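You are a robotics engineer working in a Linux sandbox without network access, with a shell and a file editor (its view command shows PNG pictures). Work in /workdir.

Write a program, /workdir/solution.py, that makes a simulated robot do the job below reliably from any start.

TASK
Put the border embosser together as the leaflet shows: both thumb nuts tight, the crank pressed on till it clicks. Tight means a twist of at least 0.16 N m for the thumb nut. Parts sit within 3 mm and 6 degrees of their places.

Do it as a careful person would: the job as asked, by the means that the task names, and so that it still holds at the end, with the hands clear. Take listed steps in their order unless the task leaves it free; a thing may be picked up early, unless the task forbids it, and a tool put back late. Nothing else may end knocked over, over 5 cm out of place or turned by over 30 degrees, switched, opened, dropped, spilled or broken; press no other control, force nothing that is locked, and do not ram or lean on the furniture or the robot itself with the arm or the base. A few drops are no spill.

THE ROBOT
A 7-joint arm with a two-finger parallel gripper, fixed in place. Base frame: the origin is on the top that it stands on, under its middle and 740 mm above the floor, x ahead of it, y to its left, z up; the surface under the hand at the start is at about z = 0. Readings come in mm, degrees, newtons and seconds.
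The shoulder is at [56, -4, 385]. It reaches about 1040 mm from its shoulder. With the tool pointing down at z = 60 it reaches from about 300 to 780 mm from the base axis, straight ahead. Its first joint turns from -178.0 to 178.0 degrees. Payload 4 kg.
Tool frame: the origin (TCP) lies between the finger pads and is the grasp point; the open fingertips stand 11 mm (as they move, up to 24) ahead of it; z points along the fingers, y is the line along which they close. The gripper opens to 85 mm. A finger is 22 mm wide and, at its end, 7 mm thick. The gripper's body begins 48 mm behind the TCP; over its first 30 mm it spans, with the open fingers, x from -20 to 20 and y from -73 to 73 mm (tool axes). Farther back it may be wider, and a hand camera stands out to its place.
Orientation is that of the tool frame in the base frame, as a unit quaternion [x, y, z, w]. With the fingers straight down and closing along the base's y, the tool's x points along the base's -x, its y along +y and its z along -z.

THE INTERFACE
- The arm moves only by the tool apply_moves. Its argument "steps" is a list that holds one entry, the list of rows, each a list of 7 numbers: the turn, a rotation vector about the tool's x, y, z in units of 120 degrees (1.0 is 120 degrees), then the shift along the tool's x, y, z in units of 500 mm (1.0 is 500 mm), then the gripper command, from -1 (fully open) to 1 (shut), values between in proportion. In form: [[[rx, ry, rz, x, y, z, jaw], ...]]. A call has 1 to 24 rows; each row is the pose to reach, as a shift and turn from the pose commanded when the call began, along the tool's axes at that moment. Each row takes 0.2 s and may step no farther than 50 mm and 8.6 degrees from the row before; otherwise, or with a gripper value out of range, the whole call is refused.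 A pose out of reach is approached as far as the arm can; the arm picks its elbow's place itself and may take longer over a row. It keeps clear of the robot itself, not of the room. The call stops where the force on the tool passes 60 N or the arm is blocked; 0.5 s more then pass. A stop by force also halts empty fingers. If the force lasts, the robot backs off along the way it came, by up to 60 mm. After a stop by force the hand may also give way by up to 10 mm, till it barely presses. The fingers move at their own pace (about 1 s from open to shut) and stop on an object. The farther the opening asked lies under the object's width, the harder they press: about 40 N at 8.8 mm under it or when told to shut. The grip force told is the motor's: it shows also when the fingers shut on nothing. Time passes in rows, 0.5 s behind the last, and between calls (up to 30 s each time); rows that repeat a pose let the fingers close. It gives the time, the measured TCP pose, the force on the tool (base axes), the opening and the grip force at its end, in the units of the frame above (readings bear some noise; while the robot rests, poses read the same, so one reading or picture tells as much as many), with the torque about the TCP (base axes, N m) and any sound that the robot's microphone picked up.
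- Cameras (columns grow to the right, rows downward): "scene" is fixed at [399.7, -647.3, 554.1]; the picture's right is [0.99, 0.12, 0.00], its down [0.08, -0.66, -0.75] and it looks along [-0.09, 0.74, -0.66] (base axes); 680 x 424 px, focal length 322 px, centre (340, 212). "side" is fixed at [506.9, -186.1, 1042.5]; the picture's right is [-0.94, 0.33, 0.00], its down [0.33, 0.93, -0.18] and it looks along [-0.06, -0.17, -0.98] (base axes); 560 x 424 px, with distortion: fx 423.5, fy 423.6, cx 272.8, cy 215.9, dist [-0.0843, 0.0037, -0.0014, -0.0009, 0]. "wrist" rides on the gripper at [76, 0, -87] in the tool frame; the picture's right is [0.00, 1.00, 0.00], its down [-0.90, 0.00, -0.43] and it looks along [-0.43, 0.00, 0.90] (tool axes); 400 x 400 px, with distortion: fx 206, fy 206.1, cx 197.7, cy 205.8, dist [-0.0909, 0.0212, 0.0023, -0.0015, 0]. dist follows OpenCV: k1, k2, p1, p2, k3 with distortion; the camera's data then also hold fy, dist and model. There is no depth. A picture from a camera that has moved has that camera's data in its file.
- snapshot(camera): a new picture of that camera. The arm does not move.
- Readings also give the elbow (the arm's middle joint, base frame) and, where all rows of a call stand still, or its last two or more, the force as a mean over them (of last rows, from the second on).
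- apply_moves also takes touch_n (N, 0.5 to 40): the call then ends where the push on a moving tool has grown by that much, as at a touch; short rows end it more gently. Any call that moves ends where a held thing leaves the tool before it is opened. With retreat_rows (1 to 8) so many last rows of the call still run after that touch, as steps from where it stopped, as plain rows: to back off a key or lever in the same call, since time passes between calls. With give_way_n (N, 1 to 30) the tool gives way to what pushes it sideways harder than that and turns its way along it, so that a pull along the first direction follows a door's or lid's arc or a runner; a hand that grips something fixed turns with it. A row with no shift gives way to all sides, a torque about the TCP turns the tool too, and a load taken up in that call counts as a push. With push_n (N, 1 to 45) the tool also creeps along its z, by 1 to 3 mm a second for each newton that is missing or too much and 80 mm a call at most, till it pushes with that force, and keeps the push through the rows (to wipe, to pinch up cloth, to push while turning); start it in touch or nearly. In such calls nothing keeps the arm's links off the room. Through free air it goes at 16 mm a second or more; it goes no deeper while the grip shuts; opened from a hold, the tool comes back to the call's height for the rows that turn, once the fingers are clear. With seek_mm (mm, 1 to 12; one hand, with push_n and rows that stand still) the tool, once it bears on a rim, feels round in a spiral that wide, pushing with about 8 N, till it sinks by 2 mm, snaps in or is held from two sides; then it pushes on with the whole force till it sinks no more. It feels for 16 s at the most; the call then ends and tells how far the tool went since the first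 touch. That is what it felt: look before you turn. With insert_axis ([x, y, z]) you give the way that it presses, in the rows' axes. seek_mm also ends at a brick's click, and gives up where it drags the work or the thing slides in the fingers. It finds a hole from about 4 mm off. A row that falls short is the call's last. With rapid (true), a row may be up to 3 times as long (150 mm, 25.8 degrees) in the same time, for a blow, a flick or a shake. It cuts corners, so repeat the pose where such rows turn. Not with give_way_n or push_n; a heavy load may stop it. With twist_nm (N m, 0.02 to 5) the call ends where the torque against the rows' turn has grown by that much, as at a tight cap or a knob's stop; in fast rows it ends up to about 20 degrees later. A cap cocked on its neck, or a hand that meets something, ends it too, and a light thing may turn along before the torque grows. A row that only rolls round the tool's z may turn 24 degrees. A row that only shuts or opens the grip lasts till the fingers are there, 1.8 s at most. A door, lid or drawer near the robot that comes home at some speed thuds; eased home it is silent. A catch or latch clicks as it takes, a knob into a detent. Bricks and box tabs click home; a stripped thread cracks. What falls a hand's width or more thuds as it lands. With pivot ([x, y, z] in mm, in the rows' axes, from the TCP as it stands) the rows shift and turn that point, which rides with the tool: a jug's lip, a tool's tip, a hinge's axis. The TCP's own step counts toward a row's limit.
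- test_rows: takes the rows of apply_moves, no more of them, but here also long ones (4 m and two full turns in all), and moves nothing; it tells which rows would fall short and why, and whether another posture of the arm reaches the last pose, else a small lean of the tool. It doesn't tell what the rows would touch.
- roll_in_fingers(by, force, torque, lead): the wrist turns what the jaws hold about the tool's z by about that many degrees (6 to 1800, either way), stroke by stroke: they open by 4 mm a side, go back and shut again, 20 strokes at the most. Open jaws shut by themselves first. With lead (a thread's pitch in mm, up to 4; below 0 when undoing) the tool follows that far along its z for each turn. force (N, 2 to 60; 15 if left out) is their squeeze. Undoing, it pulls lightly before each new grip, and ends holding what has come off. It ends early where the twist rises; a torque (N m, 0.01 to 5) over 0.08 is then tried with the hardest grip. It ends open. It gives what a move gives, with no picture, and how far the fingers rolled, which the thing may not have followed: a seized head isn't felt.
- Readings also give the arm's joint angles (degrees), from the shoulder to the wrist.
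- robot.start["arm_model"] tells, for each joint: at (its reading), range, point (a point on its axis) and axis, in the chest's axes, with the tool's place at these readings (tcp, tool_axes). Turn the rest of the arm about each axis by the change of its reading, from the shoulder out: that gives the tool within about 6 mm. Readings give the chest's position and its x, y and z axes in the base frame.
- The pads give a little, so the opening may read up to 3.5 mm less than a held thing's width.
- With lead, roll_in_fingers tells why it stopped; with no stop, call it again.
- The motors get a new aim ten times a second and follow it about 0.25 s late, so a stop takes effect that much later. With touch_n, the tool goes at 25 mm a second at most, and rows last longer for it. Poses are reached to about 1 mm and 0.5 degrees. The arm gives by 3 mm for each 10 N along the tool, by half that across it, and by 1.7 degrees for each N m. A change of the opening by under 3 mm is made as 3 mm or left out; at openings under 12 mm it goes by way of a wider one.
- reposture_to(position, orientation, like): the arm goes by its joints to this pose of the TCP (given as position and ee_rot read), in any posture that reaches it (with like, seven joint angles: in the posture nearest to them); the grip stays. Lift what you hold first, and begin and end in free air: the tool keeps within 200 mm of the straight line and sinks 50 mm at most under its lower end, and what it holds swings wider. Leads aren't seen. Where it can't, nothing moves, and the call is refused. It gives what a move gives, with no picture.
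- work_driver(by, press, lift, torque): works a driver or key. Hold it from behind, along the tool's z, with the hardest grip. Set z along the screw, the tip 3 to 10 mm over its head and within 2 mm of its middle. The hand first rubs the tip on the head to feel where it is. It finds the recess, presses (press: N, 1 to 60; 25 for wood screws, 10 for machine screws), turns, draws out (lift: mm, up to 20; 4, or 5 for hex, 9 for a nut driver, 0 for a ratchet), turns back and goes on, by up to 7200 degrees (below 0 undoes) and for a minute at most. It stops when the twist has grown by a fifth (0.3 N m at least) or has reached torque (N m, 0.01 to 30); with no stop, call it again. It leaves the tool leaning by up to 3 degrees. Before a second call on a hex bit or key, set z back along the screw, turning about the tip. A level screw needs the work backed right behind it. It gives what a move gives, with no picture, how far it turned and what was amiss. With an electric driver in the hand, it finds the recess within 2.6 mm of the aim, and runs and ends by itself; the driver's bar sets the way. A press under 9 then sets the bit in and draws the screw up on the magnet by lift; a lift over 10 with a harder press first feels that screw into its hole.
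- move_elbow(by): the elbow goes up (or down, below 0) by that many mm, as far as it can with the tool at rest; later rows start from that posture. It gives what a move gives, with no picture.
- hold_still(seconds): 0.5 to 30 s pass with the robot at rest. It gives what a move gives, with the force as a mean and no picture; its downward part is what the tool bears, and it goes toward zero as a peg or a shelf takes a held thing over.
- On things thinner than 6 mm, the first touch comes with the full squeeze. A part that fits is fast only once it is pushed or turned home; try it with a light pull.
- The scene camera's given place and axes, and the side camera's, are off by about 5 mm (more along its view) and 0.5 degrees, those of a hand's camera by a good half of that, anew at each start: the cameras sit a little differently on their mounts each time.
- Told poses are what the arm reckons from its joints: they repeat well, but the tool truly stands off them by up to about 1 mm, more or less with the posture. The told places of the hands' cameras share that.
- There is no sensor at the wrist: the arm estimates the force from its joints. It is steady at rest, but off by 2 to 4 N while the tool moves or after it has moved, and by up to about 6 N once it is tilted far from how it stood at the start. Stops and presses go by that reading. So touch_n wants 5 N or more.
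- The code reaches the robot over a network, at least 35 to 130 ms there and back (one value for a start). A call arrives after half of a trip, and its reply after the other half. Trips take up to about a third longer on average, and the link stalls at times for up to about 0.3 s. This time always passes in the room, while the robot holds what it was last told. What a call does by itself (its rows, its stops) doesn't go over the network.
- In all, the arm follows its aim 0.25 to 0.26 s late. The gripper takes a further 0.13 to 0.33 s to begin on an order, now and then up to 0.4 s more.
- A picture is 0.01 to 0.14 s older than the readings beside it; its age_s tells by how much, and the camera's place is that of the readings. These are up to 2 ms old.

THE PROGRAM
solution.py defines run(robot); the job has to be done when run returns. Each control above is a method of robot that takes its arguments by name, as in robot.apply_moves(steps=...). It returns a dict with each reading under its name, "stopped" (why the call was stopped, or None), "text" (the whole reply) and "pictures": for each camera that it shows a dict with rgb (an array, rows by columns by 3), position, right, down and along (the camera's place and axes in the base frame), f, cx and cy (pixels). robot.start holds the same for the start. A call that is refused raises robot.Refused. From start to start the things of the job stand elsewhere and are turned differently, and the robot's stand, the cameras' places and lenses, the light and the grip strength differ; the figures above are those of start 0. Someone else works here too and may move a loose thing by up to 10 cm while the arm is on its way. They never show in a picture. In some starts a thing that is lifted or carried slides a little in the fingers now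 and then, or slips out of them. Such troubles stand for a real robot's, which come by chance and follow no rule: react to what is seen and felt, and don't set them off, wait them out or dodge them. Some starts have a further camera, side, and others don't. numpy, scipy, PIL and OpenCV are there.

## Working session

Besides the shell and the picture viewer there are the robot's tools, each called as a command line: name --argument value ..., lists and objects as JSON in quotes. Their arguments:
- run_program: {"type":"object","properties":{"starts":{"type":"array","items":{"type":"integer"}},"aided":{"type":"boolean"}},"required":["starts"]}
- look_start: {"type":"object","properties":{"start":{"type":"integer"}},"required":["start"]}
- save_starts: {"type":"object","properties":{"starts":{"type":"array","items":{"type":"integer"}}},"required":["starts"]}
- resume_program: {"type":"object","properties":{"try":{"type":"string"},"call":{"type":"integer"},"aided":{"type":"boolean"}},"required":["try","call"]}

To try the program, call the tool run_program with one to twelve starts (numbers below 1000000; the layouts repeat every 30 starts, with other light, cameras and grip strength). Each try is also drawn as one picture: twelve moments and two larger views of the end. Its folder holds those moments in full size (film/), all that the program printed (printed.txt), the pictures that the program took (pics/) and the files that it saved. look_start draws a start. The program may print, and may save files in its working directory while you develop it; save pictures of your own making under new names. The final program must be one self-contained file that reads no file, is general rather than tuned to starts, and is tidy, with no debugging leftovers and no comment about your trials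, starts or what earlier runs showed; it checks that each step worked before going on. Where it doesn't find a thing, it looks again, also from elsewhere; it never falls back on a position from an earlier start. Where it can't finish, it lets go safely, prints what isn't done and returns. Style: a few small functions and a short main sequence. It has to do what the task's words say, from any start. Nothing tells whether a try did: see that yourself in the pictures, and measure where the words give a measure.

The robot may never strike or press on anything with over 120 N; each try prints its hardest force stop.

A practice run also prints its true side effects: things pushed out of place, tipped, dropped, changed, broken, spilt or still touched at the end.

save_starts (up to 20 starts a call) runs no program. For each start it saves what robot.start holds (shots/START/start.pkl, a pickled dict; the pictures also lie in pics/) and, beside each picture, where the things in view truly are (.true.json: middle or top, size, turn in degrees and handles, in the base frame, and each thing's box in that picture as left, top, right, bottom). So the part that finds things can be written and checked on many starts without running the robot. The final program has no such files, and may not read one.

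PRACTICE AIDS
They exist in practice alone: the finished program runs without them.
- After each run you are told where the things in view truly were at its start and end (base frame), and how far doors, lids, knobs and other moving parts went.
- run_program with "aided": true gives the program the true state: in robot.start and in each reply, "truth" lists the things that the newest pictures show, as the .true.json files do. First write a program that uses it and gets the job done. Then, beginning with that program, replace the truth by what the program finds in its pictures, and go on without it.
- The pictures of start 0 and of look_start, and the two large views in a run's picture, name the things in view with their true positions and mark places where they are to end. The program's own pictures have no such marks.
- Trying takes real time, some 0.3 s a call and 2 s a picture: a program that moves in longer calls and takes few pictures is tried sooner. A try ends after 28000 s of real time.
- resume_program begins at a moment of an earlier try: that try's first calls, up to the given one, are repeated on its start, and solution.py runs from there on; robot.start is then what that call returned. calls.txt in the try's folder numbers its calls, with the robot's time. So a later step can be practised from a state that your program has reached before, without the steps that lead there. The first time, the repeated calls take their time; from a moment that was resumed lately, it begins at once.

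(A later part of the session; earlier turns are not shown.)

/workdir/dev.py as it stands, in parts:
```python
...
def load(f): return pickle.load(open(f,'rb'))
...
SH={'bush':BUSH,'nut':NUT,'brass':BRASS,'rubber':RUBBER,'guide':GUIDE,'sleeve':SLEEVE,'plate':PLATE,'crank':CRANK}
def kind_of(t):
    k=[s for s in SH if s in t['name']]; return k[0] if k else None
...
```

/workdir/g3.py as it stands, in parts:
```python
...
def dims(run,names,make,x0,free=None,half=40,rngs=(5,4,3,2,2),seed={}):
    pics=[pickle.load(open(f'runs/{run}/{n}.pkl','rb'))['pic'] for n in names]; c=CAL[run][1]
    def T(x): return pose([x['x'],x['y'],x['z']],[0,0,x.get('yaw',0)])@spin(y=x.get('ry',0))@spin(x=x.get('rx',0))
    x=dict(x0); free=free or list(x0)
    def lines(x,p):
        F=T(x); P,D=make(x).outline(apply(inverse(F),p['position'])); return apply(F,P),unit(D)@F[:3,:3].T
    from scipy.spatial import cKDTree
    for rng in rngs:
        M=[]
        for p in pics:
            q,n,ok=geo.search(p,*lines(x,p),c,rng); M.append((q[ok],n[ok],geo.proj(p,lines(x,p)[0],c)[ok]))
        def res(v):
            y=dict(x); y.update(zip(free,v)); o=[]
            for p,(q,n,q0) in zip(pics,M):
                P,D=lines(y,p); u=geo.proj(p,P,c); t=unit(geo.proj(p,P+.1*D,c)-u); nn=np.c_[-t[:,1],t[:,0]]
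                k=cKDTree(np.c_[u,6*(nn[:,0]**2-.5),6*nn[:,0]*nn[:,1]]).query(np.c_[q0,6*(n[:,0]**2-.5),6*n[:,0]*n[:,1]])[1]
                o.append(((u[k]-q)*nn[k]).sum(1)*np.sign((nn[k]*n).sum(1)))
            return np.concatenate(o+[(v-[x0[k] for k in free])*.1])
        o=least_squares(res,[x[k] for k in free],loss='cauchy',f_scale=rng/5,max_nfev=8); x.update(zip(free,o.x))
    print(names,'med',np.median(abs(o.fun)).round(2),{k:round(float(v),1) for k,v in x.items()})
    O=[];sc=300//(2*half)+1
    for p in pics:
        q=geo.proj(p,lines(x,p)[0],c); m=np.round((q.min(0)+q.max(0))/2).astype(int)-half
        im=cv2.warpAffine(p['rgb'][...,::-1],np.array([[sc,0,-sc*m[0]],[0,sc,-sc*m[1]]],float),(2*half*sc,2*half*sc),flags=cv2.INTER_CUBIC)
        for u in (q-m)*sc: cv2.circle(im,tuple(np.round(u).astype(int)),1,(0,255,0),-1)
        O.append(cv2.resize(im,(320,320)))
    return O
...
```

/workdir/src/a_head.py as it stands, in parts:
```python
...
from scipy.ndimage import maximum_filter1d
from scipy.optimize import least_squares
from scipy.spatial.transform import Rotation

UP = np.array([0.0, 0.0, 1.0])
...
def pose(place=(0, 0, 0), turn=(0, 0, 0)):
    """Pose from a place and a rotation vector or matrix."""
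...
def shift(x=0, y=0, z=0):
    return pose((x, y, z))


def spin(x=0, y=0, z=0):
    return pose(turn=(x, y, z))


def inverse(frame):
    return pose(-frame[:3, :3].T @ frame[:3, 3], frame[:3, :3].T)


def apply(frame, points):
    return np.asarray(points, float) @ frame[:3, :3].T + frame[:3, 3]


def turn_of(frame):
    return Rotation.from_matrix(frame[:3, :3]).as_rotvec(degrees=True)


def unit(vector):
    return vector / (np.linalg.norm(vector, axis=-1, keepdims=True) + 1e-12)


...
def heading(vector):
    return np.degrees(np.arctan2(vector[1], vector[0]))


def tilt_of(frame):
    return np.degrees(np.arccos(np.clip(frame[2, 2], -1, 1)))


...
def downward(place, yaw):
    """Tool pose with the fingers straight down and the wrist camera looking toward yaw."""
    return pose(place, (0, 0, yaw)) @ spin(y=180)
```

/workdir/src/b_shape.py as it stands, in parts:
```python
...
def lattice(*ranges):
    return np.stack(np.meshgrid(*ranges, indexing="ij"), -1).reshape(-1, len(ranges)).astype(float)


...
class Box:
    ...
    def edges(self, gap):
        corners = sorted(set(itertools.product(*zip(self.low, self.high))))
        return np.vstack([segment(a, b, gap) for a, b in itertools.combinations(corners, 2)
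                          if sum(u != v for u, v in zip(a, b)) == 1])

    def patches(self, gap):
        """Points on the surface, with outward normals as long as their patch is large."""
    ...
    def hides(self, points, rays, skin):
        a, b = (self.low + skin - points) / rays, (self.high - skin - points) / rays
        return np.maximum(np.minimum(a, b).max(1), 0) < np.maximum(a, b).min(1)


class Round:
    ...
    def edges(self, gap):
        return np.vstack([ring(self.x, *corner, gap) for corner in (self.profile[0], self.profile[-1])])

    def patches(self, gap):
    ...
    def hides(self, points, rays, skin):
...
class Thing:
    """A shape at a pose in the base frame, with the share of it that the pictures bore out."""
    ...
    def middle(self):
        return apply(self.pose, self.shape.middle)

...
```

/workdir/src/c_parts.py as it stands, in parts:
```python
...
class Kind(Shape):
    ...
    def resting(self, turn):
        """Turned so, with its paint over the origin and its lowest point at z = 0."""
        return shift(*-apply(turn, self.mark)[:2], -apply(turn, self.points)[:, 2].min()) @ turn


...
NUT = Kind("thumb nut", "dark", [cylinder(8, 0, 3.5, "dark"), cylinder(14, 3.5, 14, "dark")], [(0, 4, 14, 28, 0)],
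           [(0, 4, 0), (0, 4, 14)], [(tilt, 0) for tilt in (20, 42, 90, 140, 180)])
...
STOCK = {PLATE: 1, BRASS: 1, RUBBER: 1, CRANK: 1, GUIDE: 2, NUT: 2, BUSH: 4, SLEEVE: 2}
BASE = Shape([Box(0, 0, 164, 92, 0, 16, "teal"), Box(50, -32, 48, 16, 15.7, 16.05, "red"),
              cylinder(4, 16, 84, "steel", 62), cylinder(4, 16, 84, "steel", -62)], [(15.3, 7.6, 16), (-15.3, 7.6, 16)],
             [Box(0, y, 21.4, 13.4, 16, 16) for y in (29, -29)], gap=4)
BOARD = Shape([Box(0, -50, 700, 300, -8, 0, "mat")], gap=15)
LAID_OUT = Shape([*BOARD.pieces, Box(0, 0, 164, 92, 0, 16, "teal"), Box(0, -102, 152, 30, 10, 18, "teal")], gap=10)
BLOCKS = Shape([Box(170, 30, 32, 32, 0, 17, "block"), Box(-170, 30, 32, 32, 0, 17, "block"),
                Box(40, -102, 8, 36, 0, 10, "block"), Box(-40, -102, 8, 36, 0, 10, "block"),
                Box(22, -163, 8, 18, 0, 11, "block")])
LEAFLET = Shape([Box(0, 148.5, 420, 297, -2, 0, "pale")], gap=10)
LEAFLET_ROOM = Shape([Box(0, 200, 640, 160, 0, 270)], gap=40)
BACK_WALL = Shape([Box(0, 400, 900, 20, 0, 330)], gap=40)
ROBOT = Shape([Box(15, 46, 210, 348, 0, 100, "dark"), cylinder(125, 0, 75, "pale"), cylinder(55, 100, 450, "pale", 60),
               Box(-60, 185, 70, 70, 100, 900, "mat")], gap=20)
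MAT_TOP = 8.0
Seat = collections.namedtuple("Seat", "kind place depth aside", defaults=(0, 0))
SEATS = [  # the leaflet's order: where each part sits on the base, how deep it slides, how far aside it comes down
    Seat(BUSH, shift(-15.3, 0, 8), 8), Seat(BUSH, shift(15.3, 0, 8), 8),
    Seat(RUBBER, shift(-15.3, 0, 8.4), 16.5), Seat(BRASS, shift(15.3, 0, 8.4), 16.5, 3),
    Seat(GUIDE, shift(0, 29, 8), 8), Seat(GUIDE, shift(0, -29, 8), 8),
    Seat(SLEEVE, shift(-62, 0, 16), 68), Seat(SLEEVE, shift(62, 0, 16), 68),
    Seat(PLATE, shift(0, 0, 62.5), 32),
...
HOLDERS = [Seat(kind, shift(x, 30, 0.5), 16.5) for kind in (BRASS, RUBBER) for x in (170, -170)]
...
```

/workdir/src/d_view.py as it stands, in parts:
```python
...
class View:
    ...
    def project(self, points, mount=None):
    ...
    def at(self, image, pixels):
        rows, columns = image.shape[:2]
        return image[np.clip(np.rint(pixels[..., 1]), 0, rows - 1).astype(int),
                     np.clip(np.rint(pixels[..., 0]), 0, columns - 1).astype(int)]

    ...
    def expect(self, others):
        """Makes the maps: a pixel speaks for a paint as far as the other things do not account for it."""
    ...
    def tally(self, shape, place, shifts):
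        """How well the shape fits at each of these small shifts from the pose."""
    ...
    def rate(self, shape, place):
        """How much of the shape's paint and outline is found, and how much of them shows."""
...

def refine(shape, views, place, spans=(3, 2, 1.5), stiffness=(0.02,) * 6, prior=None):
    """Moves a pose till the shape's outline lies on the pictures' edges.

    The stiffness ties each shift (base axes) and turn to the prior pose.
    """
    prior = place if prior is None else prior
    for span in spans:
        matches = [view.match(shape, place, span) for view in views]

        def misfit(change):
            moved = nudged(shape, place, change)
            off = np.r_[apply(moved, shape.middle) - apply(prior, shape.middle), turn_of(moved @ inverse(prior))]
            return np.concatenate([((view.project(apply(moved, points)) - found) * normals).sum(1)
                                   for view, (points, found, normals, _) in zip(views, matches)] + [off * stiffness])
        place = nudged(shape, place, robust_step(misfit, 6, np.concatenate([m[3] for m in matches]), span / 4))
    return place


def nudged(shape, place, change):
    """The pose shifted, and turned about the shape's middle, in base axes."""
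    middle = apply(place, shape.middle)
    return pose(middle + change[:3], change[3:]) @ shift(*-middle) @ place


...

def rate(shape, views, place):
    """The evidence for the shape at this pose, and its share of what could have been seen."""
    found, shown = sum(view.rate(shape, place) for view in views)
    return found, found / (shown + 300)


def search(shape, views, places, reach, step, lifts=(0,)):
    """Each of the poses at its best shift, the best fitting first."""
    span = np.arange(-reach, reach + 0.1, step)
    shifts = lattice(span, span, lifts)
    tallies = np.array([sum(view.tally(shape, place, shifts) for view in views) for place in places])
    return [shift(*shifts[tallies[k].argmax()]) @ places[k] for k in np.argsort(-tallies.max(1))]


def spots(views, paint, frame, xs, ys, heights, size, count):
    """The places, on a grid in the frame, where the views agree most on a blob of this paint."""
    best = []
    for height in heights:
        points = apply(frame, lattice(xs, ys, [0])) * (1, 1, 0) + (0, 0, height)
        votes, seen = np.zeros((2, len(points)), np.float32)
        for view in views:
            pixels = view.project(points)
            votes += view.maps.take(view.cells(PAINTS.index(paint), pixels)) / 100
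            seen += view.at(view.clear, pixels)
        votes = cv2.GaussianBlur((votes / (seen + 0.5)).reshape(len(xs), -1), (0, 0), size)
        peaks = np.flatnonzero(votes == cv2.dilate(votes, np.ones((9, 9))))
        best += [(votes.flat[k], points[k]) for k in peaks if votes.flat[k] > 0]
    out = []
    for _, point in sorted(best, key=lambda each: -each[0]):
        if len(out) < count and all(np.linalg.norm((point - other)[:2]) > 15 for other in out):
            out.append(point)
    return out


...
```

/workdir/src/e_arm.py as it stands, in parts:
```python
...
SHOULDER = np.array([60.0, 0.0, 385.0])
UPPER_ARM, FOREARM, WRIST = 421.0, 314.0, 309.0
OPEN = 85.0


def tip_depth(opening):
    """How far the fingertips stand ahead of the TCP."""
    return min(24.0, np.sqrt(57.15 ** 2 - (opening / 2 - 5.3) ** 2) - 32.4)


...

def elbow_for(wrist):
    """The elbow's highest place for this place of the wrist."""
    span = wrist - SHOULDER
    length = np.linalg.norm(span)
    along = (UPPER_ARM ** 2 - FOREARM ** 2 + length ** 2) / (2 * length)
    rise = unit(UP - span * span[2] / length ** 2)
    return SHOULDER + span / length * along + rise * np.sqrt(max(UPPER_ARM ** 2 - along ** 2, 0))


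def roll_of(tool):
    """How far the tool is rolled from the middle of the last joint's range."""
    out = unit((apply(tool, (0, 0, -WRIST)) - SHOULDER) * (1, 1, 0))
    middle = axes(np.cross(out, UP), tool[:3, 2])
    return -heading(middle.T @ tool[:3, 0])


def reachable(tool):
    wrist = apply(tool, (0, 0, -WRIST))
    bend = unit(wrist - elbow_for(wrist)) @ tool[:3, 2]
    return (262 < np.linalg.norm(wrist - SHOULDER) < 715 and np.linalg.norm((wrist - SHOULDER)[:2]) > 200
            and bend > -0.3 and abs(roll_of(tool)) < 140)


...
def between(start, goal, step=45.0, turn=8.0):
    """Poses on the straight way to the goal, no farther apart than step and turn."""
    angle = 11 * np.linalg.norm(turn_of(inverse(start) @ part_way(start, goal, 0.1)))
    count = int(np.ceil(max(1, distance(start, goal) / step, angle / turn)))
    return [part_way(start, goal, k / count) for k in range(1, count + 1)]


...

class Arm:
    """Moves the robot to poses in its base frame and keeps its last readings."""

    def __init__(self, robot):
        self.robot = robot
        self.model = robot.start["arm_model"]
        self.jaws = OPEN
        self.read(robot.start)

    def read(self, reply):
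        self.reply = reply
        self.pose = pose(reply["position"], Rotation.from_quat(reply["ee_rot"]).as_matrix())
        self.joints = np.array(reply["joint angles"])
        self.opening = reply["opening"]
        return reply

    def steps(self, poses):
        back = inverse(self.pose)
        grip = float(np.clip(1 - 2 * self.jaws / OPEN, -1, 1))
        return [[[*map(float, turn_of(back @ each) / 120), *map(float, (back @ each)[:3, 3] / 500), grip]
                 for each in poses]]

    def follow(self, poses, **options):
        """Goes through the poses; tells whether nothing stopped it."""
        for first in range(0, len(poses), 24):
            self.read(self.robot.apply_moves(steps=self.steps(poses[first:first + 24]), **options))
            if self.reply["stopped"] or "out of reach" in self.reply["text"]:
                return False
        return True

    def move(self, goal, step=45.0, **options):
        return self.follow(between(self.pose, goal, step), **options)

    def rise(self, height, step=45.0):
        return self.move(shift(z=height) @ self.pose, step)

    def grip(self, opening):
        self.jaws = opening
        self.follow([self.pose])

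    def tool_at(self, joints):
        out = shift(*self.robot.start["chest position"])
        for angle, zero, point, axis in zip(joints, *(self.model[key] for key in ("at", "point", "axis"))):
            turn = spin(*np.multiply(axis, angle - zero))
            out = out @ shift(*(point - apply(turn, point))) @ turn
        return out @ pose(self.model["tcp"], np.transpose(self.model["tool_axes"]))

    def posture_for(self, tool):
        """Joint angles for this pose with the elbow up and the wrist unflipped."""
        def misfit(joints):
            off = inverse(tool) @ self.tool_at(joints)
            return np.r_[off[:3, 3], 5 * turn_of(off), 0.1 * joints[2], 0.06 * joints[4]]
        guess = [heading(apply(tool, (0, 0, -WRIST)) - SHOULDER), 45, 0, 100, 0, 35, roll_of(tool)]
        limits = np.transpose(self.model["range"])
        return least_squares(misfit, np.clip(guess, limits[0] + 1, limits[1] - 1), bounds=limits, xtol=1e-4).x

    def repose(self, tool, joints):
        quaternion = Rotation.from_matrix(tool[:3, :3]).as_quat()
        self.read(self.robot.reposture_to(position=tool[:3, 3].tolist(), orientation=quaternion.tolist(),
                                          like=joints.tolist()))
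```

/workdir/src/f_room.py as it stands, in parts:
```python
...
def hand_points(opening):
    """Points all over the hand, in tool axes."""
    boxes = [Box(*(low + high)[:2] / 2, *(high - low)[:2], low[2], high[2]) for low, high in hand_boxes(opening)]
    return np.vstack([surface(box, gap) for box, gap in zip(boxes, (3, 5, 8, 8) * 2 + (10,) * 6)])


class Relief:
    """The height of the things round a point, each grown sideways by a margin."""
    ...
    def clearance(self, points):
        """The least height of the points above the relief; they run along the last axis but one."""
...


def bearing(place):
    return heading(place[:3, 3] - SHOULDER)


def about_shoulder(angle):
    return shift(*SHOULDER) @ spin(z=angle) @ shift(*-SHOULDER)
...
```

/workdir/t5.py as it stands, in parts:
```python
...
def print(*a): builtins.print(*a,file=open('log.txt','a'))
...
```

```bash
cd /workdir && cat runs/016_start2/log.txt runs/016_start27/log.txt | sed 's/\. / /g; s/  */ /g; s/\.\]/]/g' | cut -c1-420
```

```text
tilted rows 29 dt 0.0 test False res None r 502 tilt 40 out 122 roll -35 wayreach False J [-22 39 -57 84 33 75 142] canon [ 30 65 -6 63 -21 83 -36] elbow z 715.0 would fall short: row 22, 23, 24 (row 22: joint 7 at its end (1 is at the shoulder); short by 4.0 mm and 87.0 degrees; another posture of the arm reaches the last pose)
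tilted rows 18 dt 4.6 test True res True r 602 tilt 35 out 52 roll 63 wayreach False J [ -1 61 -42 92 7 22 66] canon [ 10 55 -21 93 -37 26 102] elbow z 592.0 
 home rows 13 dt 3.4 test True res True r 466 tilt 0 out 174 roll -6 wayreach True J [ 40 40 3 102 -3 38 -3] canon [ 38 40 0 102 0 38 -6] elbow z 705.0 
tilted rows 18 dt 4.3 test True res True r 588 tilt 35 out 91 roll 111 wayreach True J [ 2 70 -44 65 8 62 100] canon [ 16 63 -9 66 -28 65 122] elbow z 529.0 
tilted rows 13 dt 3.4 test True res True r 762 tilt 35 out 30 roll 33 wayreach True J [ 14 65 -24 67 -5 24 48] canon [ 18 64 -15 67 -22 25 60] elbow z 564.9 
 home rows 11 dt 3.0 test True res True r 466 tilt 0 out 174 roll -6 wayreach True J [ 43 40 8 102 -8 38 1] canon [ 38 40 0 102 0 38 -6] elbow z 704.9 
tilted rows 16 dt 3.9 test True res True r 506 tilt 35 out -111 roll -133 wayreach True J [ 94 68 50 74 -16 70 -110] canon [ 74 60 7 73 23 71 -138] elbow z 536.0 
tilted rows 11 dt 3.0 test True res True r 626 tilt 45 out -43 roll -52 wayreach True J [ 72 65 48 99 -3 9 -68] canon [ 70 63 44 98 24 9 -93] elbow z 560.0 
 home rows 12 dt 3.2 test True res True r 466 tilt 0 out 174 roll -6 wayreach True J [ 35 41 -5 102 5 38 -11] canon [ 38 40 0 102 0 38 -6] elbow z 704.0 
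tilted rows 11 dt 3.0 test True res True r 485 tilt 35 out -66 roll -87 wayreach True J [101 55 43 108 2 24 -89] canon [ 85 49 18 108 45 31 -127] elbow z 621.9 
tilted rows 5 dt 1.7 test True res True r 417 tilt 35 out -72 roll -98 wayreach True J [105 54 46 118 -1 22 -95] canon [ 86 47 17 117 47 31 -140] elbow z 625.2 
 home rows 13 dt 3.4 test True res True r 466 tilt 0 out 174 roll -6 wayreach True J [ 35 41 -5 101 4 39 -10] canon [ 38 40 0 102 0 38 -6] elbow z 704.0 
tilted rows 21 dt 5.0 test True res True r 594 tilt 45 out 108 roll 135 wayreach True J [ 7 83 -51 38 11 89 114] canon [ 17 77 -9 39 -28 92 130] elbow z 439.2 
tilted rows 24 dt 5.6 test True res True r 412 tilt 30 out 99 roll -59 wayreach True J [ 54 48 -13 104 -24 46 -44] canon [ 56 48 -9 104 -28 47 -41] elbow z 668.0 
 home rows 12 dt 3.1 test True res True r 466 tilt 0 out 174 roll -6 wayreach True J [ 36 41 -4 101 4 38 -9] canon [ 38 40 0 102 0 38 -6] elbow z 704.0 
tilted rows 19 dt 4.6 test True res True r 508 tilt 45 out 82 roll 112 wayreach True J [ -5 74 -58 88 16 47 92] canon [ 17 58 -13 90 -40 55 136] elbow z 504.9 
tilted rows 20 dt 4.8 test True res True r 533 tilt 52 out -20 roll -23 wayreach True J [ 47 54 -9 131 -36 -60 4] canon [ 58 54 5 131 -31 -54 -7] elbow z 631.1 
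 home rows 11 dt 3.6 test True res True r 466 tilt 0 out 174 roll -6 wayreach True J [ 64 46 40 103 -40 46 29] canon [ 38 40 0 102 0 38 -6] elbow z 676.0 
 elbow -> [ 50 41 18 102 -19 39 11] 699.9 dt 1.7 0.5 None chest axes: [[1.0, 0.0, 0.0], [0.0, 1.0, 0.0], [0.0, 0.0, 1.0]]
tilted rows 14 dt 3.6 test True res True r 537 tilt 30 out -125 roll 40 wayreach True J [65 64 11 60 11 79 42] canon [63 64 5 60 16 79 38] elbow z 567.0 
tilted rows 19 dt 4.5 test True res True r 683 tilt 35 out -25 roll -28 wayreach True J [ 52 56 29 91 -17 8 -22] canon [ 49 55 23 90 13 9 -51] elbow z 616.9 
 home rows 10 dt 2.8 test True res True r 466 tilt 0 out 174 roll -6 wayreach True J [ 45 41 10 102 -11 39 3] canon [ 38 40 0 102 0 38 -6] elbow z 704.1 
tilted rows 12 dt 3.1 test True res True r 426 tilt 30 out -137 roll 29 wayreach True J [61 54 4 85 14 67 25] canon [61 54 4 85 14 68 25] elbow z 630.9 
tilted rows 23 dt 5.4 test True res True r 615 tilt 45 out -77 roll -101 wayreach True J [ 83 73 52 71 -6 53 -93] canon [ 66 64 13 70 38 60 -122] elbow z 502.0 
 home rows 15 dt 3.8 test True res True r 466 tilt 0 out 174 roll -6 wayreach True J [ 42 40 5 102 -5 37 -2] canon [ 38 40 0 102 0 38 -6] elbow z 707.1 
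tilted rows 11 dt 3.0 test True res True r 369 tilt 40 out -178 roll 1 wayreach True J [70 60 -4 79 4 82 -1] canon [72 59 0 80 1 81 1] elbow z 597.9 
tilted rows 18 dt 4.4 test True res True r 438 tilt 35 out -21 roll -28 wayreach True J [ 65 45 27 140 -4 -30 -34] canon [ 52 42 9 139 -25 -33 -10] elbow z 681.0 
 home rows 9 dt 2.7 test True res True r 466 tilt 0 out 174 roll -6 wayreach True J [ 34 41 -7 102 7 38 -12] canon [ 38 40 0 102 0 38 -6] elbow z 704.1 
tilted rows 25 dt 6.3 test True res True r 406 tilt 30 out -71 roll 87 wayreach True J [ 76 43 -11 119 66 42 27] canon [ 98 43 19 119 43 26 48] elbow z 691.9 
tilted rows 13 dt 3.4 test True res True r 337 tilt 35 out 99 roll 130 wayreach True J [ 11 63 -55 114 25 41 96] canon [ 38 47 -10 115 -32 44 151] elbow z 582.1 
 home rows 24 dt 5.6 test True res True r 466 tilt 0 out 174 roll -6 wayreach True J [ 38 40 0 102 0 38 -6] canon [ 38 40 0 102 0 38 -6] elbow z 705.0 
tilted rows 10 dt 2.7 test True res True r 685 tilt 45 out -11 roll -12 wayreach True J [ 50 55 18 102 -5 -18 -18] canon [ 45 54 10 101 -18 -19 -1] elbow z 624.1 
tilted rows 16 dt 4.0 test True res True r 522 tilt 30 out 120 roll -43 wayreach True J [ 19 61 -3 67 -20 74 -38] canon [ 19 61 -5 67 -18 74 -40] elbow z 588.9 
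 home rows 12 dt 3.2 test True res True r 466 tilt 0 out 174 roll -6 wayreach True J [ 34 40 -6 102 6 38 -11] canon [ 38 40 0 102 0 38 -6] elbow z 704.8 
tilted rows 25 dt 6.4 test True res True r 489 tilt 35 out -13 roll -16 wayreach False J [ 27 46 33 132 19 -28 -45] canon [ 8 42 7 131 -16 -28 -4] elbow z 672.0 
tilted rows 10 dt 2.7 test True res True r 536 tilt 35 out 29 roll 36 wayreach True J [ 3 46 16 118 71 -35 -36] canon [-28 50 -30 117 18 -9 29] elbow z 676.0 
 home rows 9 dt 3.1 test True res True r 469 tilt 0 out -173 roll 7 wayreach True J [ 39 50 51 103 131 -52 -131] canon [ 7 41 -0 101 -0 38 7] elbow z 652.0 
 elbow -> [ 21 42 22 102 157 -40 -153] 696.9 dt 1.9 0.2 None chest axes: [[1.0, 0.0, 0.0], [0.0, 1.0, 0.0], [0.0, 0.0, 1.0]]
tilted rows 14 dt 3.5 test True res True r 641 tilt 35 out 73 roll 89 wayreach True J [-20 63 -14 67 151 -54 -73] canon [-19 63 -12 67 -31 54 109] elbow z 577.1 
tilted rows 24 dt 5.5 test True res True r 151 tilt 40 out 110 roll -23 wayreach True J [ -15 47 23 137 135 -49 -159] canon [-38 45 -8 136 -23 36 -7] elbow z 671.1 
 home rows 15 dt 3.8 test True res True r 469 tilt 0 out -173 roll 7 wayreach True J [ 28 44 32 102 148 -44 -145] canon [ 7 41 -0 101 -0 38 7] elbow z 687.0 
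 elbow -> [ 15 41 12 101 167 -39 -162] 702.0 dt 1.6 0.5 None chest axes: [[1.0, 0.0, 0.0], [0.0, 1.0, 0.0], [0.0, 0.0, 1.0]]
tilted rows 15 dt 3.7 test True res True r 256 tilt 30 out 106 roll -43 wayreach True J [ 10 45 35 129 125 -55 -172] canon [-23 41 -10 128 -28 35 -22] elbow z 682.0 
tilted rows 14 dt 0.0 test False res None r 600 tilt 35 out -95 roll -115 wayreach True J [ 10 45 35 129 125 -55 -172] canon [ 15 65 9 60 26 71 -122] elbow z 682.0 would fall short: row 4, 5, 6, 7, 8, 9, 10, 11, 12, 13, 14 (row 4: joint 6, 7 at its end (1 is at the shoulder); short by 12.0 mm and 3.0 degrees; another posture of the arm reaches the last pose)
 home rows 15 dt 3.8 test True res True r 469 tilt 0 out -173 roll 7 wayreach True J [ 27 43 31 102 149 -44 -145] canon [ 7 41 -0 101 -0 38 7] elbow z 689.0 
 elbow -> [ 23 42 24 102 155 -41 -151] 695.0 dt 1.1 0.6 None chest axes: [[1.0, 0.0, 0.0], [0.0, 1.0, 0.0], [0.0, 0.0, 1.0]]
tilted rows 11 dt 3.1 test True res True r 405 tilt 35 out 56 roll 80 wayreach True J [-53 52 -41 126 150 -6 -66] canon [-55 54 -43 126 -12 5 96] elbow z 645.0 
tilted rows 8 dt 2.3 test True res True r 567 tilt 52 out 27 roll 31 wayreach True J [-47 82 -65 120 154 32 -77] canon [-10 55 -6 121 45 -46 0] elbow z 446.0 
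 home rows 12 dt 4.1 test True res True r 469 tilt 0 out -173 roll 7 wayreach True J [-23 53 -50 100 50 53 -34] canon [ 7 41 -0 101 -0 38 7] elbow z 644.1 
 elbow -> [ -2 42 -14 101 14 39 -5] 699.9 dt 2.2 0.1 None chest axes: [[1.0, 0.0, 0.0], [0.0, 1.0, 0.0], [0.0, 0.0, 1.0]]
tilted rows 11 dt 2.9 test True res True r 200 tilt 40 out -159 roll 8 wayreach True J [ -3 48 -8 117 14 56 -4] canon [ 4 48 2 117 7 54 5] elbow z 664.1 
tilted rows 7 dt 2.1 test True res True r 308 tilt 40 out 175 roll -2 wayreach True J [-12 54 -6 94 2 72 -6] canon [-10 54 -0 94 -2 72 -2] elbow z 630.0 
 home rows 10 dt 2.7 test True res True r 469 tilt 0 out -173 roll 7 wayreach True J [ -0 41 -11 101 11 39 -2] canon [ 7 41 -0 101 -0 38 7] elbow z 701.1 
tilted rows 15 dt 3.7 test True res True r 279 tilt 30 out -98 roll 51 wayreach True J [ 29 42 -7 127 47 41 10] canon [ 42 41 11 128 33 33 25] elbow z 700.1 
tilted rows 28 dt 7.0 test True res True r 624 tilt 40 out 92 roll -65 wayreach True J [-16 70 -5 52 -34 76 -57] canon [-17 70 -10 52 -29 75 -59] elbow z 532.0 
 home rows 19 dt 4.6 test True res True r 469 tilt 0 out -173 roll 7 wayreach True J [ 3 41 -7 101 7 39 1] canon [ 7 41 -0 101 -0 38 7] elbow z 702.1 
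tilted rows 20 dt 4.7 test True res True r 329 tilt 30 out 77 roll -73 wayreach True J [-36 42 -15 128 -48 26 -30] canon [-39 43 -19 128 -43 24 -35] elbow z 700.0 
tilted rows 9 dt 2.5 test True res True r 491 tilt 30 out 46 roll -122 wayreach True J [-33 45 -16 116 -72 16 -48] canon [ -45 50 -34 115 -13 6 -103] elbow z 681.9 
 home rows 25 dt 6.4 test True res True r 469 tilt 0 out -173 roll 7 wayreach True J [ 4 41 -5 100 5 39 2] canon [ 7 41 -0 101 -0 38 7] elbow z 701.9 
tilted rows 9 dt 2.5 test True res True r 716 tilt 35 out -0 roll -0 wayreach True J [ 8 55 1 87 4 3 -4] canon [ 8 55 0 87 0 3 -1] elbow z 627.1 
tilted rows 19 dt 4.5 test True res True r 214 tilt 35 out -92 roll -137 wayreach True J [ 65 58 58 140 -37 28 -83] canon [ 36 43 14 138 38 28 -167] elbow z 605.0 
 home rows 19 dt 4.5 test True res True r 469 tilt 0 out -173 roll 7 wayreach True J [ 12 41 8 101 -8 39 14] canon [ 7 41 -0 101 -0 38 7] elbow z 702.9 
tilted rows 15 dt 3.7 test True res True r 494 tilt 35 out 105 roll 128 wayreach True J [-41 63 -35 79 1 61 117] canon [-28 57 -8 80 -25 65 137] elbow z 577.9 
tilted rows 22 dt 5.2 test True res True r 328 tilt 30 out 165 roll -9 wayreach True J [ -2 48 9 100 -12 62 0] canon [ -9 48 -1 100 -5 62 -7] elbow z 665.0 
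 home rows 10 dt 2.7 test True res True r 469 tilt 0 out -173 roll 7 wayreach True J [ 9 41 3 101 -3 39 10] canon [ 7 41 -0 101 -0 38 7] elbow z 704.1 
tilted rows 15 dt 3.7 test True res True r 280 tilt 35 out 86 roll 125 wayreach True J [-66 54 -45 130 10 24 105] canon [-45 44 -14 130 -42 32 159] elbow z 635.0 
tilted rows 10 dt 2.7 test True res True r 515 tilt 35 out 56 roll 72 wayreach True J [-49 57 -41 107 -4 16 82] canon [-41 52 -28 107 -39 20 114] elbow z 615.0 
 home rows 11 dt 2.9 test True res True r 469 tilt 0 out -173 roll 7 wayreach True J [ 13 40 8 102 -8 38 15] canon [ 7 41 -0 101 -0 38 7] elbow z 704.1 
tilted rows 14 dt 3.5 test True res True r 262 tilt 30 out -85 roll 60 wayreach True J [ 37 41 23 137 36 21 31] canon [ 33 40 17 136 43 24 23] elbow z 701.1 
tilted rows 21 dt 5.0 test True res True r 719 tilt 35 out -11 roll -12 wayreach True J [ 6 55 13 86 -9 6 -9] canon [ 5 55 11 86 5 6 -22] elbow z 623.1 
 home rows 10 dt 2.7 test True res True r 469 tilt 0 out -173 roll 7 wayreach True J [ 9 41 2 101 -3 38 9] canon [ 7 41 -0 101 -0 38 7] elbow z 704.2 
```

```bash
cd /workdir && python3 - <<'EOF'
p='/workdir/src/d_view.py'; s=open(p).read()
s=s.replace('''def refine(shape, views, place, spans=(3, 2, 1.5), stiffness=(0.02,) * 6, prior=None):
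    """Moves a pose till the shape's outline lies on the pictures' edges.

    The stiffness ties each shift (base axes) and turn to the prior pose.
    """
    prior = place if prior is None else prior
''','''FREE, LEVEL = np.diag((0.02, 0.02, 0.2, 0.05, 0.05, 0.02)), np.diag((0.02, 0.02, 10, 30, 30, 0.02))


def refine(shape, views, place, stiffness, spans=(4, 3, 2, 1.5)):
    """Moves a pose till the shape's outline lies on the pictures' edges; stiffness weighs its shift and turn."""
    prior = place
''')
s=s.replace("+ [off * stiffness])","+ [stiffness @ off])")
a=s.index('def rate(shape, views'); b=s.index('def spots')
s=s[:a]+'''def rate(shape, views, place):
    """The evidence for the shape at this pose, as a share of what could have been seen."""
    found, shown = sum(view.rate(shape, place) for view in views)
    return found / (shown + 300)


def grid(reach, step, lifts=(0,)):
    span = np.arange(-reach, reach + 0.1, step)
    return lattice(span, span, lifts)


def search(shape, views, places, shifts):
    """Each of the poses at its best shift, the best fitting first."""
    tallies = np.array([sum(view.tally(shape, place, shifts) for view in views) for place in places])
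    return [shift(*shifts[tallies[k].argmax()]) @ places[k] for k in np.argsort(-tallies.max(1))]


def narrow_down(shape, views, place, *stages):
    """Searches on the level, stage by stage; a stage is the reach of its shifts and of its turns."""
    for reach, turn in stages:
        turns = [nudged(shape, place, (0, 0, 0, 0, 0, yaw)) for yaw in np.linspace(-turn, turn, 9)]
        place = search(shape, views, turns, grid(reach, reach / 10))[0]
    return place


'''+s[b:]
open(p,'w').write(s)

p='/workdir/src/e_arm.py'; s=open(p).read()
a=s.index('class Arm')
s=s[:a]+'''class Arm:
    """Moves the robot to poses in its base frame and keeps its last readings."""

    def __init__(self, robot):
        self.robot, self.jaws = robot, OPEN
        self.read(robot.start)

    def read(self, reply):
        self.reply, self.opening = reply, reply["opening"]
        self.pose = pose(reply["position"], Rotation.from_quat(reply["ee_rot"]).as_matrix())

    @property
    def holding(self):
        return self.opening > self.jaws + 4 and self.reply["finger_force"] > 5

    @property
    def flipped(self):
        return abs(self.reply["joint angles"][4]) > 110

    def steps(self, poses):
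        back = inverse(self.pose)
        grip = float(np.clip(1 - 2 * self.jaws / OPEN, -1, 1))
        return [[[*map(float, turn_of(back @ each) / 120), *map(float, (back @ each)[:3, 3] / 500), grip]
                 for each in poses]]

    def can_follow(self, poses):
        some = [poses[round(k)] for k in np.linspace(0, len(poses) - 1, min(24, len(poses)))]
        return "every row" in self.robot.test_rows(steps=self.steps(some))["text"]

    def follow(self, poses, **options):
        """Goes through the poses; tells whether nothing stopped it."""
        rows = list(poses)
        while rows:
            rows[:1] = between(self.pose, rows[0], 49, 8.5) if "twist_nm" not in options else rows[:1]
            self.read(self.robot.apply_moves(steps=self.steps(rows[:24]), **options))
            if self.reply["stopped"]:
                return False
            rows = rows[24:]
        return True

    def move(self, goal, step=45.0, **options):
        return self.follow(between(self.pose, goal, step), **options)

    def rise(self, height, step=45.0):
        return self.move(shift(z=height) @ self.pose, step)

    def grip(self, opening):
        self.jaws = opening
        self.follow([self.pose])

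    def settle(self):
        self.read(self.robot.hold_still(seconds=0.5))

    def recentre(self, tool):
        """Goes high up to this upright pose, in the plain posture: elbow up, wrist unflipped."""
        self.rise(max(0, tool[2, 3] - self.pose[2, 3]))
        self.read(self.robot.reposture_to(
            position=tool[:3, 3].tolist(), orientation=Rotation.from_matrix(tool[:3, :3]).as_quat().tolist(),
            like=[float(bearing(tool)), 25, 0, 90, 0, 65, float(roll_of(tool))]))


'''
s=s.replace('''def elbow_for(wrist):''','''def bearing(place):
    return heading(place[:3, 3] - SHOULDER)


def elbow_for(wrist):''')
open(p,'w').write(s)
p='/workdir/src/f_room.py'; s=open(p).read()
s=s.replace('''def bearing(place):
    return heading(place[:3, 3] - SHOULDER)


''','')
open(p,'w').write(s)
p='/workdir/src/a_head.py'; s=open(p).read()
s=s.replace("from scipy.optimize import least_squares\n","")
open(p,'w').write(s)
EOF
cat > src/g_table.py <<'EOF'
# ---------------------------------------------------------------- what is on the table

def find_kit(views):
    """Rough poses of the board with the base and the plate on it, the likeliest first."""
    for view in views:
        view.expect([])
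    places = []
    for point in spots(views, "teal", np.eye(4), np.arange(-300, 1000, 8), np.arange(-900, 900, 8), [24], 4, 4):
        turns = [pose((*point[:2], MAT_TOP), (0, 0, yaw)) for yaw in range(0, 360, 15)]
        places.append(narrow_down(LAID_OUT, views, search(LAID_OUT, views, turns, grid(100, 10))[0], (30, 12)))
    return search(LAID_OUT, views, places, np.zeros((1, 3))) if places else []


class Table:
    """The things found so far, and where they are."""

    def __init__(self, frame):
        self.board, self.blocks, self.base = (Thing(shape, frame) for shape in (BOARD, BLOCKS, BASE))
        self.leaflet = Thing(LEAFLET_ROOM, frame)
        self.room = [Thing(BACK_WALL, frame), Thing(ROBOT, np.eye(4))]
        self.fitted, self.loose = [], []

    def things(self, but=None):
        return [each for each in (self.board, self.blocks, self.base, self.leaflet, *self.room, *self.fitted, *self.loose)
                if each is not but]

    def show(self, views, but=None):
        """Tells the views what else they hold."""
        for view in views:
            view.expect(self.things(but))

    def missing(self, kind):
        return STOCK[kind] - sum(each.shape is kind for each in self.loose + self.fitted)

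    def mat_colour(self, views):
        points = apply(self.board.pose, BOARD.patches[:, :3])
        return np.median(np.vstack([view.at(view.image, pixels)[view.at(view.clear, pixels) > 0]
                                    for view in views for pixels in [view.project(points)]]), axis=0)

    def find_board(self, views):
        self.show(views, self.blocks)
        place = refine(BLOCKS, views, narrow_down(BLOCKS, views, self.board.pose, (30, 4), (6, 1)), LEVEL)
        self.board.pose = self.blocks.pose = place

    def find_leaflet(self, views):
        self.show(views, self.leaflet)
        lean = shift(z=-MAT_TOP) @ spin(x=63.2)
        place = narrow_down(LEAFLET, views, self.board.pose @ shift(y=150) @ lean, (100, 24), (40, 12), (12, 3))
        self.leaflet = Thing(LEAFLET, refine(LEAFLET, views, place, LEVEL))

    def find_base(self, views):
        """Measures the base anew, with all that is fitted to it; tells whether the views show it."""
        self.show(views, self.base)
        place = refine(BASE, views, self.base.pose, LEVEL + np.eye(6) / 2, (3, 2, 1.5))
        if rate(BASE, views, place) < 0.3:
            place = refine(BASE, views, narrow_down(BASE, views, place, (110, 40), (30, 12), (8, 3)), LEVEL)
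        self.base.share = rate(BASE, views, place)
        if self.base.share > 0.2:
            change = place @ inverse(self.base.pose)
            for each in (self.base, *self.fitted):
                each.pose = change @ each.pose
        return self.base.share > 0.2

    def floors(self, kind, point):
        """The heights at which a part near this point may lie."""
        heights = Relief([self.board, self.blocks, self.base, *self.fitted], point, 1, count=int(2 * kind.radius) + 20).heights
        levels, counts = np.unique(np.round(heights[4:-4, 4:-4] * 2) / 2, return_counts=True)
        levels = levels[counts > 60].tolist()
        return levels + [MAT_TOP / 2] * (0 in levels and MAT_TOP in levels)

    def fit(self, kind, views, point, guesses=()):
        """The likeliest pose of such a part with its paint near the point."""
        floors = self.floors(kind, point)
        places = search(kind, views, [shift(*point[:2]) @ rest for rest in kind.rests], grid(18, 2, floors))
        upright = next(place for place in places if tilt_of(place) < 1)
        parts = [self.settle(kind, views, place, floors) for place in (*guesses, upright, *places[:5])]
        return max(parts, key=lambda each: each.share + 0.03 * (tilt_of(each.pose) < 1))

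    @staticmethod
    def settle(kind, views, place, floors):
        """Refines a pose; a part that nearly stands on a floor is taken to stand on it."""
        place = refine(kind, views, place, FREE)
        floor = min(floors, key=lambda height: abs(height - place[2, 3]))
        if tilt_of(place) < 5 and abs(place[2, 3] - floor) < 2.5:
            level = pose((*apply(place, (0, 0, kind.middle[2]))[:2], floor), (0, 0, heading(place[:3, 0])))
            place = refine(kind, views, level, LEVEL, (2, 1.5))
        return Thing(kind, place, rate(kind, views, place))

    def candidates(self, kind, views):
        """What may be further parts of a kind, the likeliest first."""
        self.show(views)
        parts = []
        for point in spots(views, kind.paint, self.board.pose, np.arange(-560, 560, 3), np.arange(-280, 340, 3),
                           (16, 28, 52, 84), 1.7, self.missing(kind) + 5):
            near = nearest_views(views, point)
            if near:
                parts.append(self.fit(kind, near, point))
        return sorted((each for each in parts if each.share > 0.12), key=lambda each: -each.share)

    def is_new(self, part):
        return all(np.linalg.norm(part.middle - each.middle) > 13 for each in self.loose + self.fitted)

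    def review(self, part, views):
        """Fits a loose part anew, or forgets it; tells whether it is there."""
        self.show(views, part)
        found = self.fit(part.shape, views, apply(part.pose, part.shape.mark), [part.pose])
        part.pose, part.share = found.pose, found.share
        self.loose.remove(part)
        if part.share > 0.22 and self.is_new(part):
            self.loose.append(part)
        return part in self.loose

    def free_spots(self, part):
        """Level poses on the mat with room all round, within easy reach."""
        points = apply(self.board.pose, lattice(range(-300, 301, 10), range(-160, 61, 10), [0]))
        others = np.vstack([apply(each.pose, each.shape.points)
                            for each in (self.blocks, self.base, *self.loose) if each is not part])
        room = cKDTree(others[:, :2]).query(points[:, :2])[0]
        worth = (np.minimum(room, 60) - abs(np.linalg.norm((points - SHOULDER)[:, :2], axis=1) - 470) / 12
                 - np.linalg.norm(points - part.middle, axis=1) / 40)
        out = []
        for k in np.argsort(-worth):
            if len(out) < 3 and room[k] > part.shape.radius + 8 and all(np.linalg.norm(points[k] - each) > 60 for each in out):
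                out.append(points[k])
        return [pose(point, (0, 0, heading(point - SHOULDER))) for point in out]


def nearest_views(views, point):
    return sorted((view for view in views if view.open_to(point[None])[0]),
                  key=lambda view: np.linalg.norm(view.pose[:3, 3] - point))[:3]


def find_held(kind, view, tool, held):
    """Where a part lies in the fingers (tool axes), given where it lay; None if the picture doesn't show it."""
    turn = np.kron(np.eye(2), tool[:3, :3].T)
    stiffness = np.diag((1.5, 2, 0.7, 10, 0.7, 10)) @ turn
    swings = [nudged(kind, tool @ held, (0, 0, 0, *tool[:3, 1] * angle)) for angle in range(-24, 25, 4)]
    slid = search(kind, [view], swings, lattice([0], [0], np.arange(-12, 4, 1.0)))[0]
    places = [refine(kind, [view], place, stiffness, (2.5, 2, 1.5)) for place in (tool @ held, slid)]
    shares = [rate(kind, [view], place) + bonus for place, bonus in zip(places, (0.03, 0))]
    return inverse(tool) @ places[np.argmax(shares)]


EOF
cat > src/h_plan.py <<'EOF'
# ---------------------------------------------------------------- how to take a part

Goal = collections.namedtuple("Goal", "seat host")
Stance = collections.namedtuple("Stance", "cost turn gap goal")
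Plan = collections.namedtuple("Plan", "cost width grip pick put")
MARGINS = ((4, 7, 0), (2, 4.5, 0.7), (1, 2.5, 2))  # room beside the hand, gap at each pad, cost


@functools.cache
def grips(kind):
    """Ways to hold a part: pitch, width, tool poses in the part's axes that differ by a shift, and their costs."""
    out = []
    for pitch in sorted(range(-147, 148, 7), key=abs):
        for x, low, high, width, turn in kind.holds:
            tool = spin(y=180 + pitch)
            tips = lattice(range(-12, 13, 2), [0], np.arange(1.5, high + 10, 1 if high - low < 20 else 2))
            line = (lattice([0], [0], steps(low, high, 0.5)) - tips[:, None]) @ tool[:3, :3]
            on_pad = (abs(line[..., 0]) < 10) & (line[..., 2] < -0.3) & (line[..., 2] > -36)
            length = on_pad.mean(1) * (high - low)
            aside = abs((line[..., 0] * on_pad).sum(1)) / np.maximum(on_pad.sum(1), 1)
            costs = abs(pitch) / 15 + 3 * (1 - np.minimum(length / min(22, high - low), 1)) + aside / 4 + tips[:, 2] / 200
            keep = (length > min(9, 0.55 * (high - low))) & (tips[:, 2] - 11 * abs(tool[2, 0]) > 1)
            if keep.any():
                out.append((pitch, width, np.array([shift(x) @ spin(z=turn) @ shift(*tip) @ tool @ shift(z=-tip_depth(width))
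                                                    for tip in tips[keep]]), costs[keep]))
    return out


class Site:
    """A part at a pose among the other things: where it is taken or where it is put."""

    def __init__(self, kind, place, others, flips, goal=None):
        self.place, self.goal = place, goal
        self.things, self.reliefs = [*others, Thing(kind, place)], {}
        level = 0 if kind.period or tilt_of(place) < 3 else heading(place[2, :2])
        self.turns = [spin(z=level + yaw) @ flip for yaw in range(0, 360, kind.period or 15) for flip in flips]

    def relief(self, margin):
        if margin not in self.reliefs:
            self.reliefs[margin] = Relief(self.things, self.place[:3, 3], margin)
        return self.reliefs[margin]

    def stances(self, width, tools):
        """For each of the grips, the cheapest way to stand the hand there."""
        best = [Stance(np.inf, None, None, None)] * len(tools)
        for cost, turn in sorted(self.within_reach(tools[len(tools) // 2]), key=lambda each: each[0]):
            placed = self.place @ turn @ tools
            for margin, gap, extra in MARGINS:
                open_to = [k for k, each in enumerate(best) if each.cost > cost + extra]
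                hand = hand_points(width + 2 * gap) + (0, 0, tip_depth(width) - tip_depth(width + 2 * gap))
                points = hand @ placed[0, :3, :3].T + placed[open_to, None, :3, 3]
                for k in np.compress(self.relief(margin).clearance(points) > 1.2, open_to):
                    best[k] = Stance(cost + extra, turn, gap, self.goal)
        return best

    def within_reach(self, grip):
        for turn in self.turns:
            tool = self.place @ turn @ grip
            lean = 180 - tilt_of(tool)
            if lean < 58 and abs(tool[2, 1]) < 0.5 and all(reachable(shift(z=lift) @ tool) for lift in (0, 50, 110)):
                yield (lean / 45) ** 2 + 3 * abs(tool[2, 1]) + (roll_of(tool) / 130) ** 2, turn


def best_plan(kind, here, targets, steepest, jitter):
    """The cheapest grip that suits both the part's place and one of the targets."""
    best = Plan(np.inf, *[None] * 4)
    for pitch, width, tools, costs in grips(kind):
        if abs(pitch) > steepest or abs(pitch) / 15 > best.cost:
            break
        picks = here.stances(width, tools)
        usable = [k for k, pick in enumerate(picks) if costs[k] + pick.cost < best.cost]
        for target in targets if usable else ():
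            luck = jitter()
            for k, put in zip(usable, target.stances(width, tools[usable])):
                cost = costs[k] + picks[k].cost + put.cost + luck
                if cost < best.cost:
                    best = Plan(cost, width, tools[k], picks[k], put)
    return best if best.grip is not None else None


def halfway_goals(table, part):
    """Places to put a part down for a new grip: upright ones, and ones where it lies."""
    kind, spots_ = part.shape, [inverse(table.board.pose) @ each for each in table.free_spots(part)]
    turns = [spin(z=yaw) for yaw in range(0, kind.period or 1, 45)]
    upright = ([seat for seat in HOLDERS if seat.kind is kind]
               or [Seat(kind, spot @ turn) for spot in spots_ for turn in turns])
    roll = 0 if not kind.period else heading(-part.pose[2, :2] * (1, -1)) if 45 < tilt_of(part.pose) < 135 else 90
    lying = [Seat(kind, spot @ kind.resting(spin(z=yaw) @ spin(y=90) @ spin(z=roll)))
             for spot in spots_[:2] for yaw in (90, -90, 125, -125)]
    return [[Goal(seat, table.board) for seat in seats] for seats in (upright, lying)]


def plan_move(table, part, seat, jitter):
    """How to take a part and where to put it: in its seat if one grip will do, else halfway there."""
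    kind, others = part.shape, table.things(part)
    here = Site(kind, part.pose, others, kind.flips)
    direct = [Goal(seat, table.base)] if seat else []
    for goals, steepest in zip((direct, *halfway_goals(table, part)), (22, 180, 180)):
        targets = [Site(kind, goal.host.pose @ goal.seat.place, others, [np.eye(4)], goal) for goal in goals]
        plan = best_plan(kind, here, targets, steepest, jitter) if targets else None
        if plan:
            return plan
    return None


def vantage(table, point, spots_, load, start):
    """Tool poses, turned alike, that have the point at these places in tool axes and in plain view."""
    relief = Relief(table.things(), point, 15, 4, 250)
    across = np.cross(unit((point - SHOULDER) * (1, 1, 0)), UP)
    marks = point + grid(8, 8)
    options = []
    for lean, roll in itertools.product((0, 15, -15, 30, 45), range(-120, 121, 30)):
        turn = spin(*across * lean) @ downward((0, 0, 0), heading(point - SHOULDER) + 180 - roll)
        tools = [shift(*point) @ turn @ shift(*-np.array(spot)) for spot in spots_]
        lifts = [max(0, 12 - relief.clearance(apply(tool, load)), CRUISE - apply(tool, load)[:, 2].min()) for tool in tools]
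        tools = [shift(z=lift) @ tool for lift, tool in zip(lifts, tools)]
        if all(map(reachable, tools)):
            hidden = np.mean([np.any([each.hides(marks, apply(tool, EYE)) for each in table.things()
                                      if np.linalg.norm(each.middle - point) > 12], axis=0) for tool in tools])
            options.append((abs(lean) / 15 + max(lifts) / 30 + 6 * hidden + abs(roll - roll_of(start)) / 120 + abs(roll) / 200, tools))
    return min(options, key=lambda each: each[0])[1] if options else []


EOF
python3 - <<'EOF'
p='/workdir/src/a_head.py'; s=open(p).read()
s=s.replace("from scipy.spatial.transform","from scipy.spatial import cKDTree\nfrom scipy.spatial.transform")
open(p,'w').write(s)
p='/workdir/src/e_arm.py'; s=open(p).read()
s=s.replace("OPEN = 85.0\n","OPEN = 85.0\nEYE = (76, 0, -87)\nCRUISE, CARRY = 100.0, 35.0  # least heights on the way, empty and with a part\n")
open(p,'w').write(s)
EOF
cat > d13.py <<'EOF'
from dev import *
import json
def table_for(s):
    T={}
    for f in glob.glob(f'shots/{s}/pics/*.true.json'):
        for t in json.load(open(f))['things']: T[t['name'],tuple(t['centre'])]=t
    T=list(T.values()); pl=[t for t in T if 'plate' in t['name']][0]
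    B=pose([*pl['centre'][:2],8],[0,0,pl['yaw']])@shift(y=102); W=Table(B); W.leaflet=Thing(LEAFLET,B@shift(0,170,-8)@spin(x=63.2))
    for t in T:
        if 'leaflet' in t['name']: W.leaflet.pose=pose((*t['centre'][:2],0),(0,0,t['yaw']))@shift(y=-96)@spin(x=63.2)
        k=kind_of(t)
        if k:
            K=SH[k]; R=spin(z=t['yaw'])@(spin(x=t['tilt'])@spin(z=4) if k in('crank',) else spin(y=t['tilt']))
            P=shift(*t['centre'])@R@shift(*-K.middle)
            if t['tilt']==0: P[2,3]=t['foot_top_z'][0]
            W.loose.append(Thing(K,P))
    return W
for s in map(int,sys.argv[1:]):
    W=table_for(s); o=f'== {s}'; t0=time.time()
    for seat in SEATS:
        part=min((p for p in W.loose if p.shape is seat.kind),key=lambda p:tilt_of(p.pose)); o+=f' | {seat.kind.name.split()[-1][:5]} t{tilt_of(part.pose):.0f}:'
        for k in range(4):
            pl=plan_move(W,part,seat,lambda:0)
            if not pl: o+=' NONE'; break
            g=pl.put.goal; tp=part.pose@pl.pick.turn@pl.grip; part.pose=g.host.pose@g.seat.place
            tip=apply(pl.grip,(0,0,tip_depth(pl.width)))
            o+=f" {'D' if g.host is W.base else 'U' if tilt_of(part.pose)<1 else 'L'}{180-tilt_of(pl.grip):.0f}"+(f"/{180-tilt_of(tp):.0f}" if abs(tilt_of(tp)-tilt_of(pl.grip))>1 else '')+f" z{tip[2]:.0f}"+(f" g{pl.pick.gap}" if pl.pick.gap<7 else '')+(f" G{pl.put.gap}" if pl.put.gap<7 else '')
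            if g.host is W.base: break
        part.pose=W.base.pose@seat.place@shift(z=-8.2*(seat.kind is NUT)); W.loose.remove(part); W.fitted.append(part)
    print(o,'%.0fs'%(time.time()-t0),flush=True)
EOF
export OMP_NUM_THREADS=1; timeout 500 python3 d13.py 0 6 8 > l0 2>&1 & timeout 500 python3 d13.py 11 23 > l1 2>&1; wait; cat l0 l1
```

```text
== 0 | bush t0: D0 z10 | bush t0: D0 z10 | rolle t0: D0 z14 | rolle t0: D0 z20 | guide t0: D7 z28 | guide t0: D0 z16 | sleev t0: D0 z14 | sleev t0: D7 z15 | plate t0: D0 z2 | bush t0: D0 z10 | bush t0: D0 z10 | nut t0: D0 z2 | nut t0: D21 z6 | crank t90: U42/48 z24 D0 z6 8s
== 6 | bush t0: D0 z10 | bush t0: D0 z10 | rolle t1: D0 z20 | rolle t0: D7 z18 | guide t0: D0 z16 | guide t0: D7 z28 | sleev t0: D0 z14 | sleev t0: D0 z14 | plate t0: D0 z2 | bush t0: D0 z10 | bush t59: U7/52 z6 D0 z10 | nut t0: D0 z2 | nut t0: D0 z2 | crank t90: U42/48 z26 D0 z18 7s
== 8 | bush t0: D7 z11 | bush t0: D0 z10 | rolle t0: D0 z14 | rolle t0: D0 z18 | guide t0: D0 z16 | guide t0: U14 z18 D0 z16 | sleev t0: D0 z14 | sleev t0: D0 z14 | plate t0: D0 z2 | bush t0: D0 z10 | bush t180: NONE | nut t0: D7 z4 | nut t0: D0 z2 | crank t90: L91/4 z32 U42/48 z26 D0 z6 9s
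== 11 | bush t0: D0 z10 | bush t0: D0 z10 | rolle t0: D0 z14 | rolle t90: U35/55 z30 D0 z20 | guide t0: D0 z38 | guide t90: U56/34 z19 D0 z16 | sleev t0: D0 z14 | sleev t0: D0 z16 | plate t0: D0 z2 | bush t0: D0 z10 | bush t0: D0 z10 | nut t0: D0 z2 | nut t0: D0 z2 | crank t90: L105/16 z36 U42/48 z26 D0 z18 10s
== 23 | bush t0: D7 z11 | bush t0: D0 z10 | rolle t0: D7 z18 | rolle t0: D0 z20 | guide t0: D0 z16 | guide t0: D7 z28 | sleev t0: D0 z14 | sleev t0: D0 z14 | plate t0: D0 z2 | bush t0: D0 z10 | bush t65: U21/45 z6 D0 z10 | nut t0: D0 z2 | nut t0: D0 z2 | crank t90: U42/48 z26 D0 z18 7s
```

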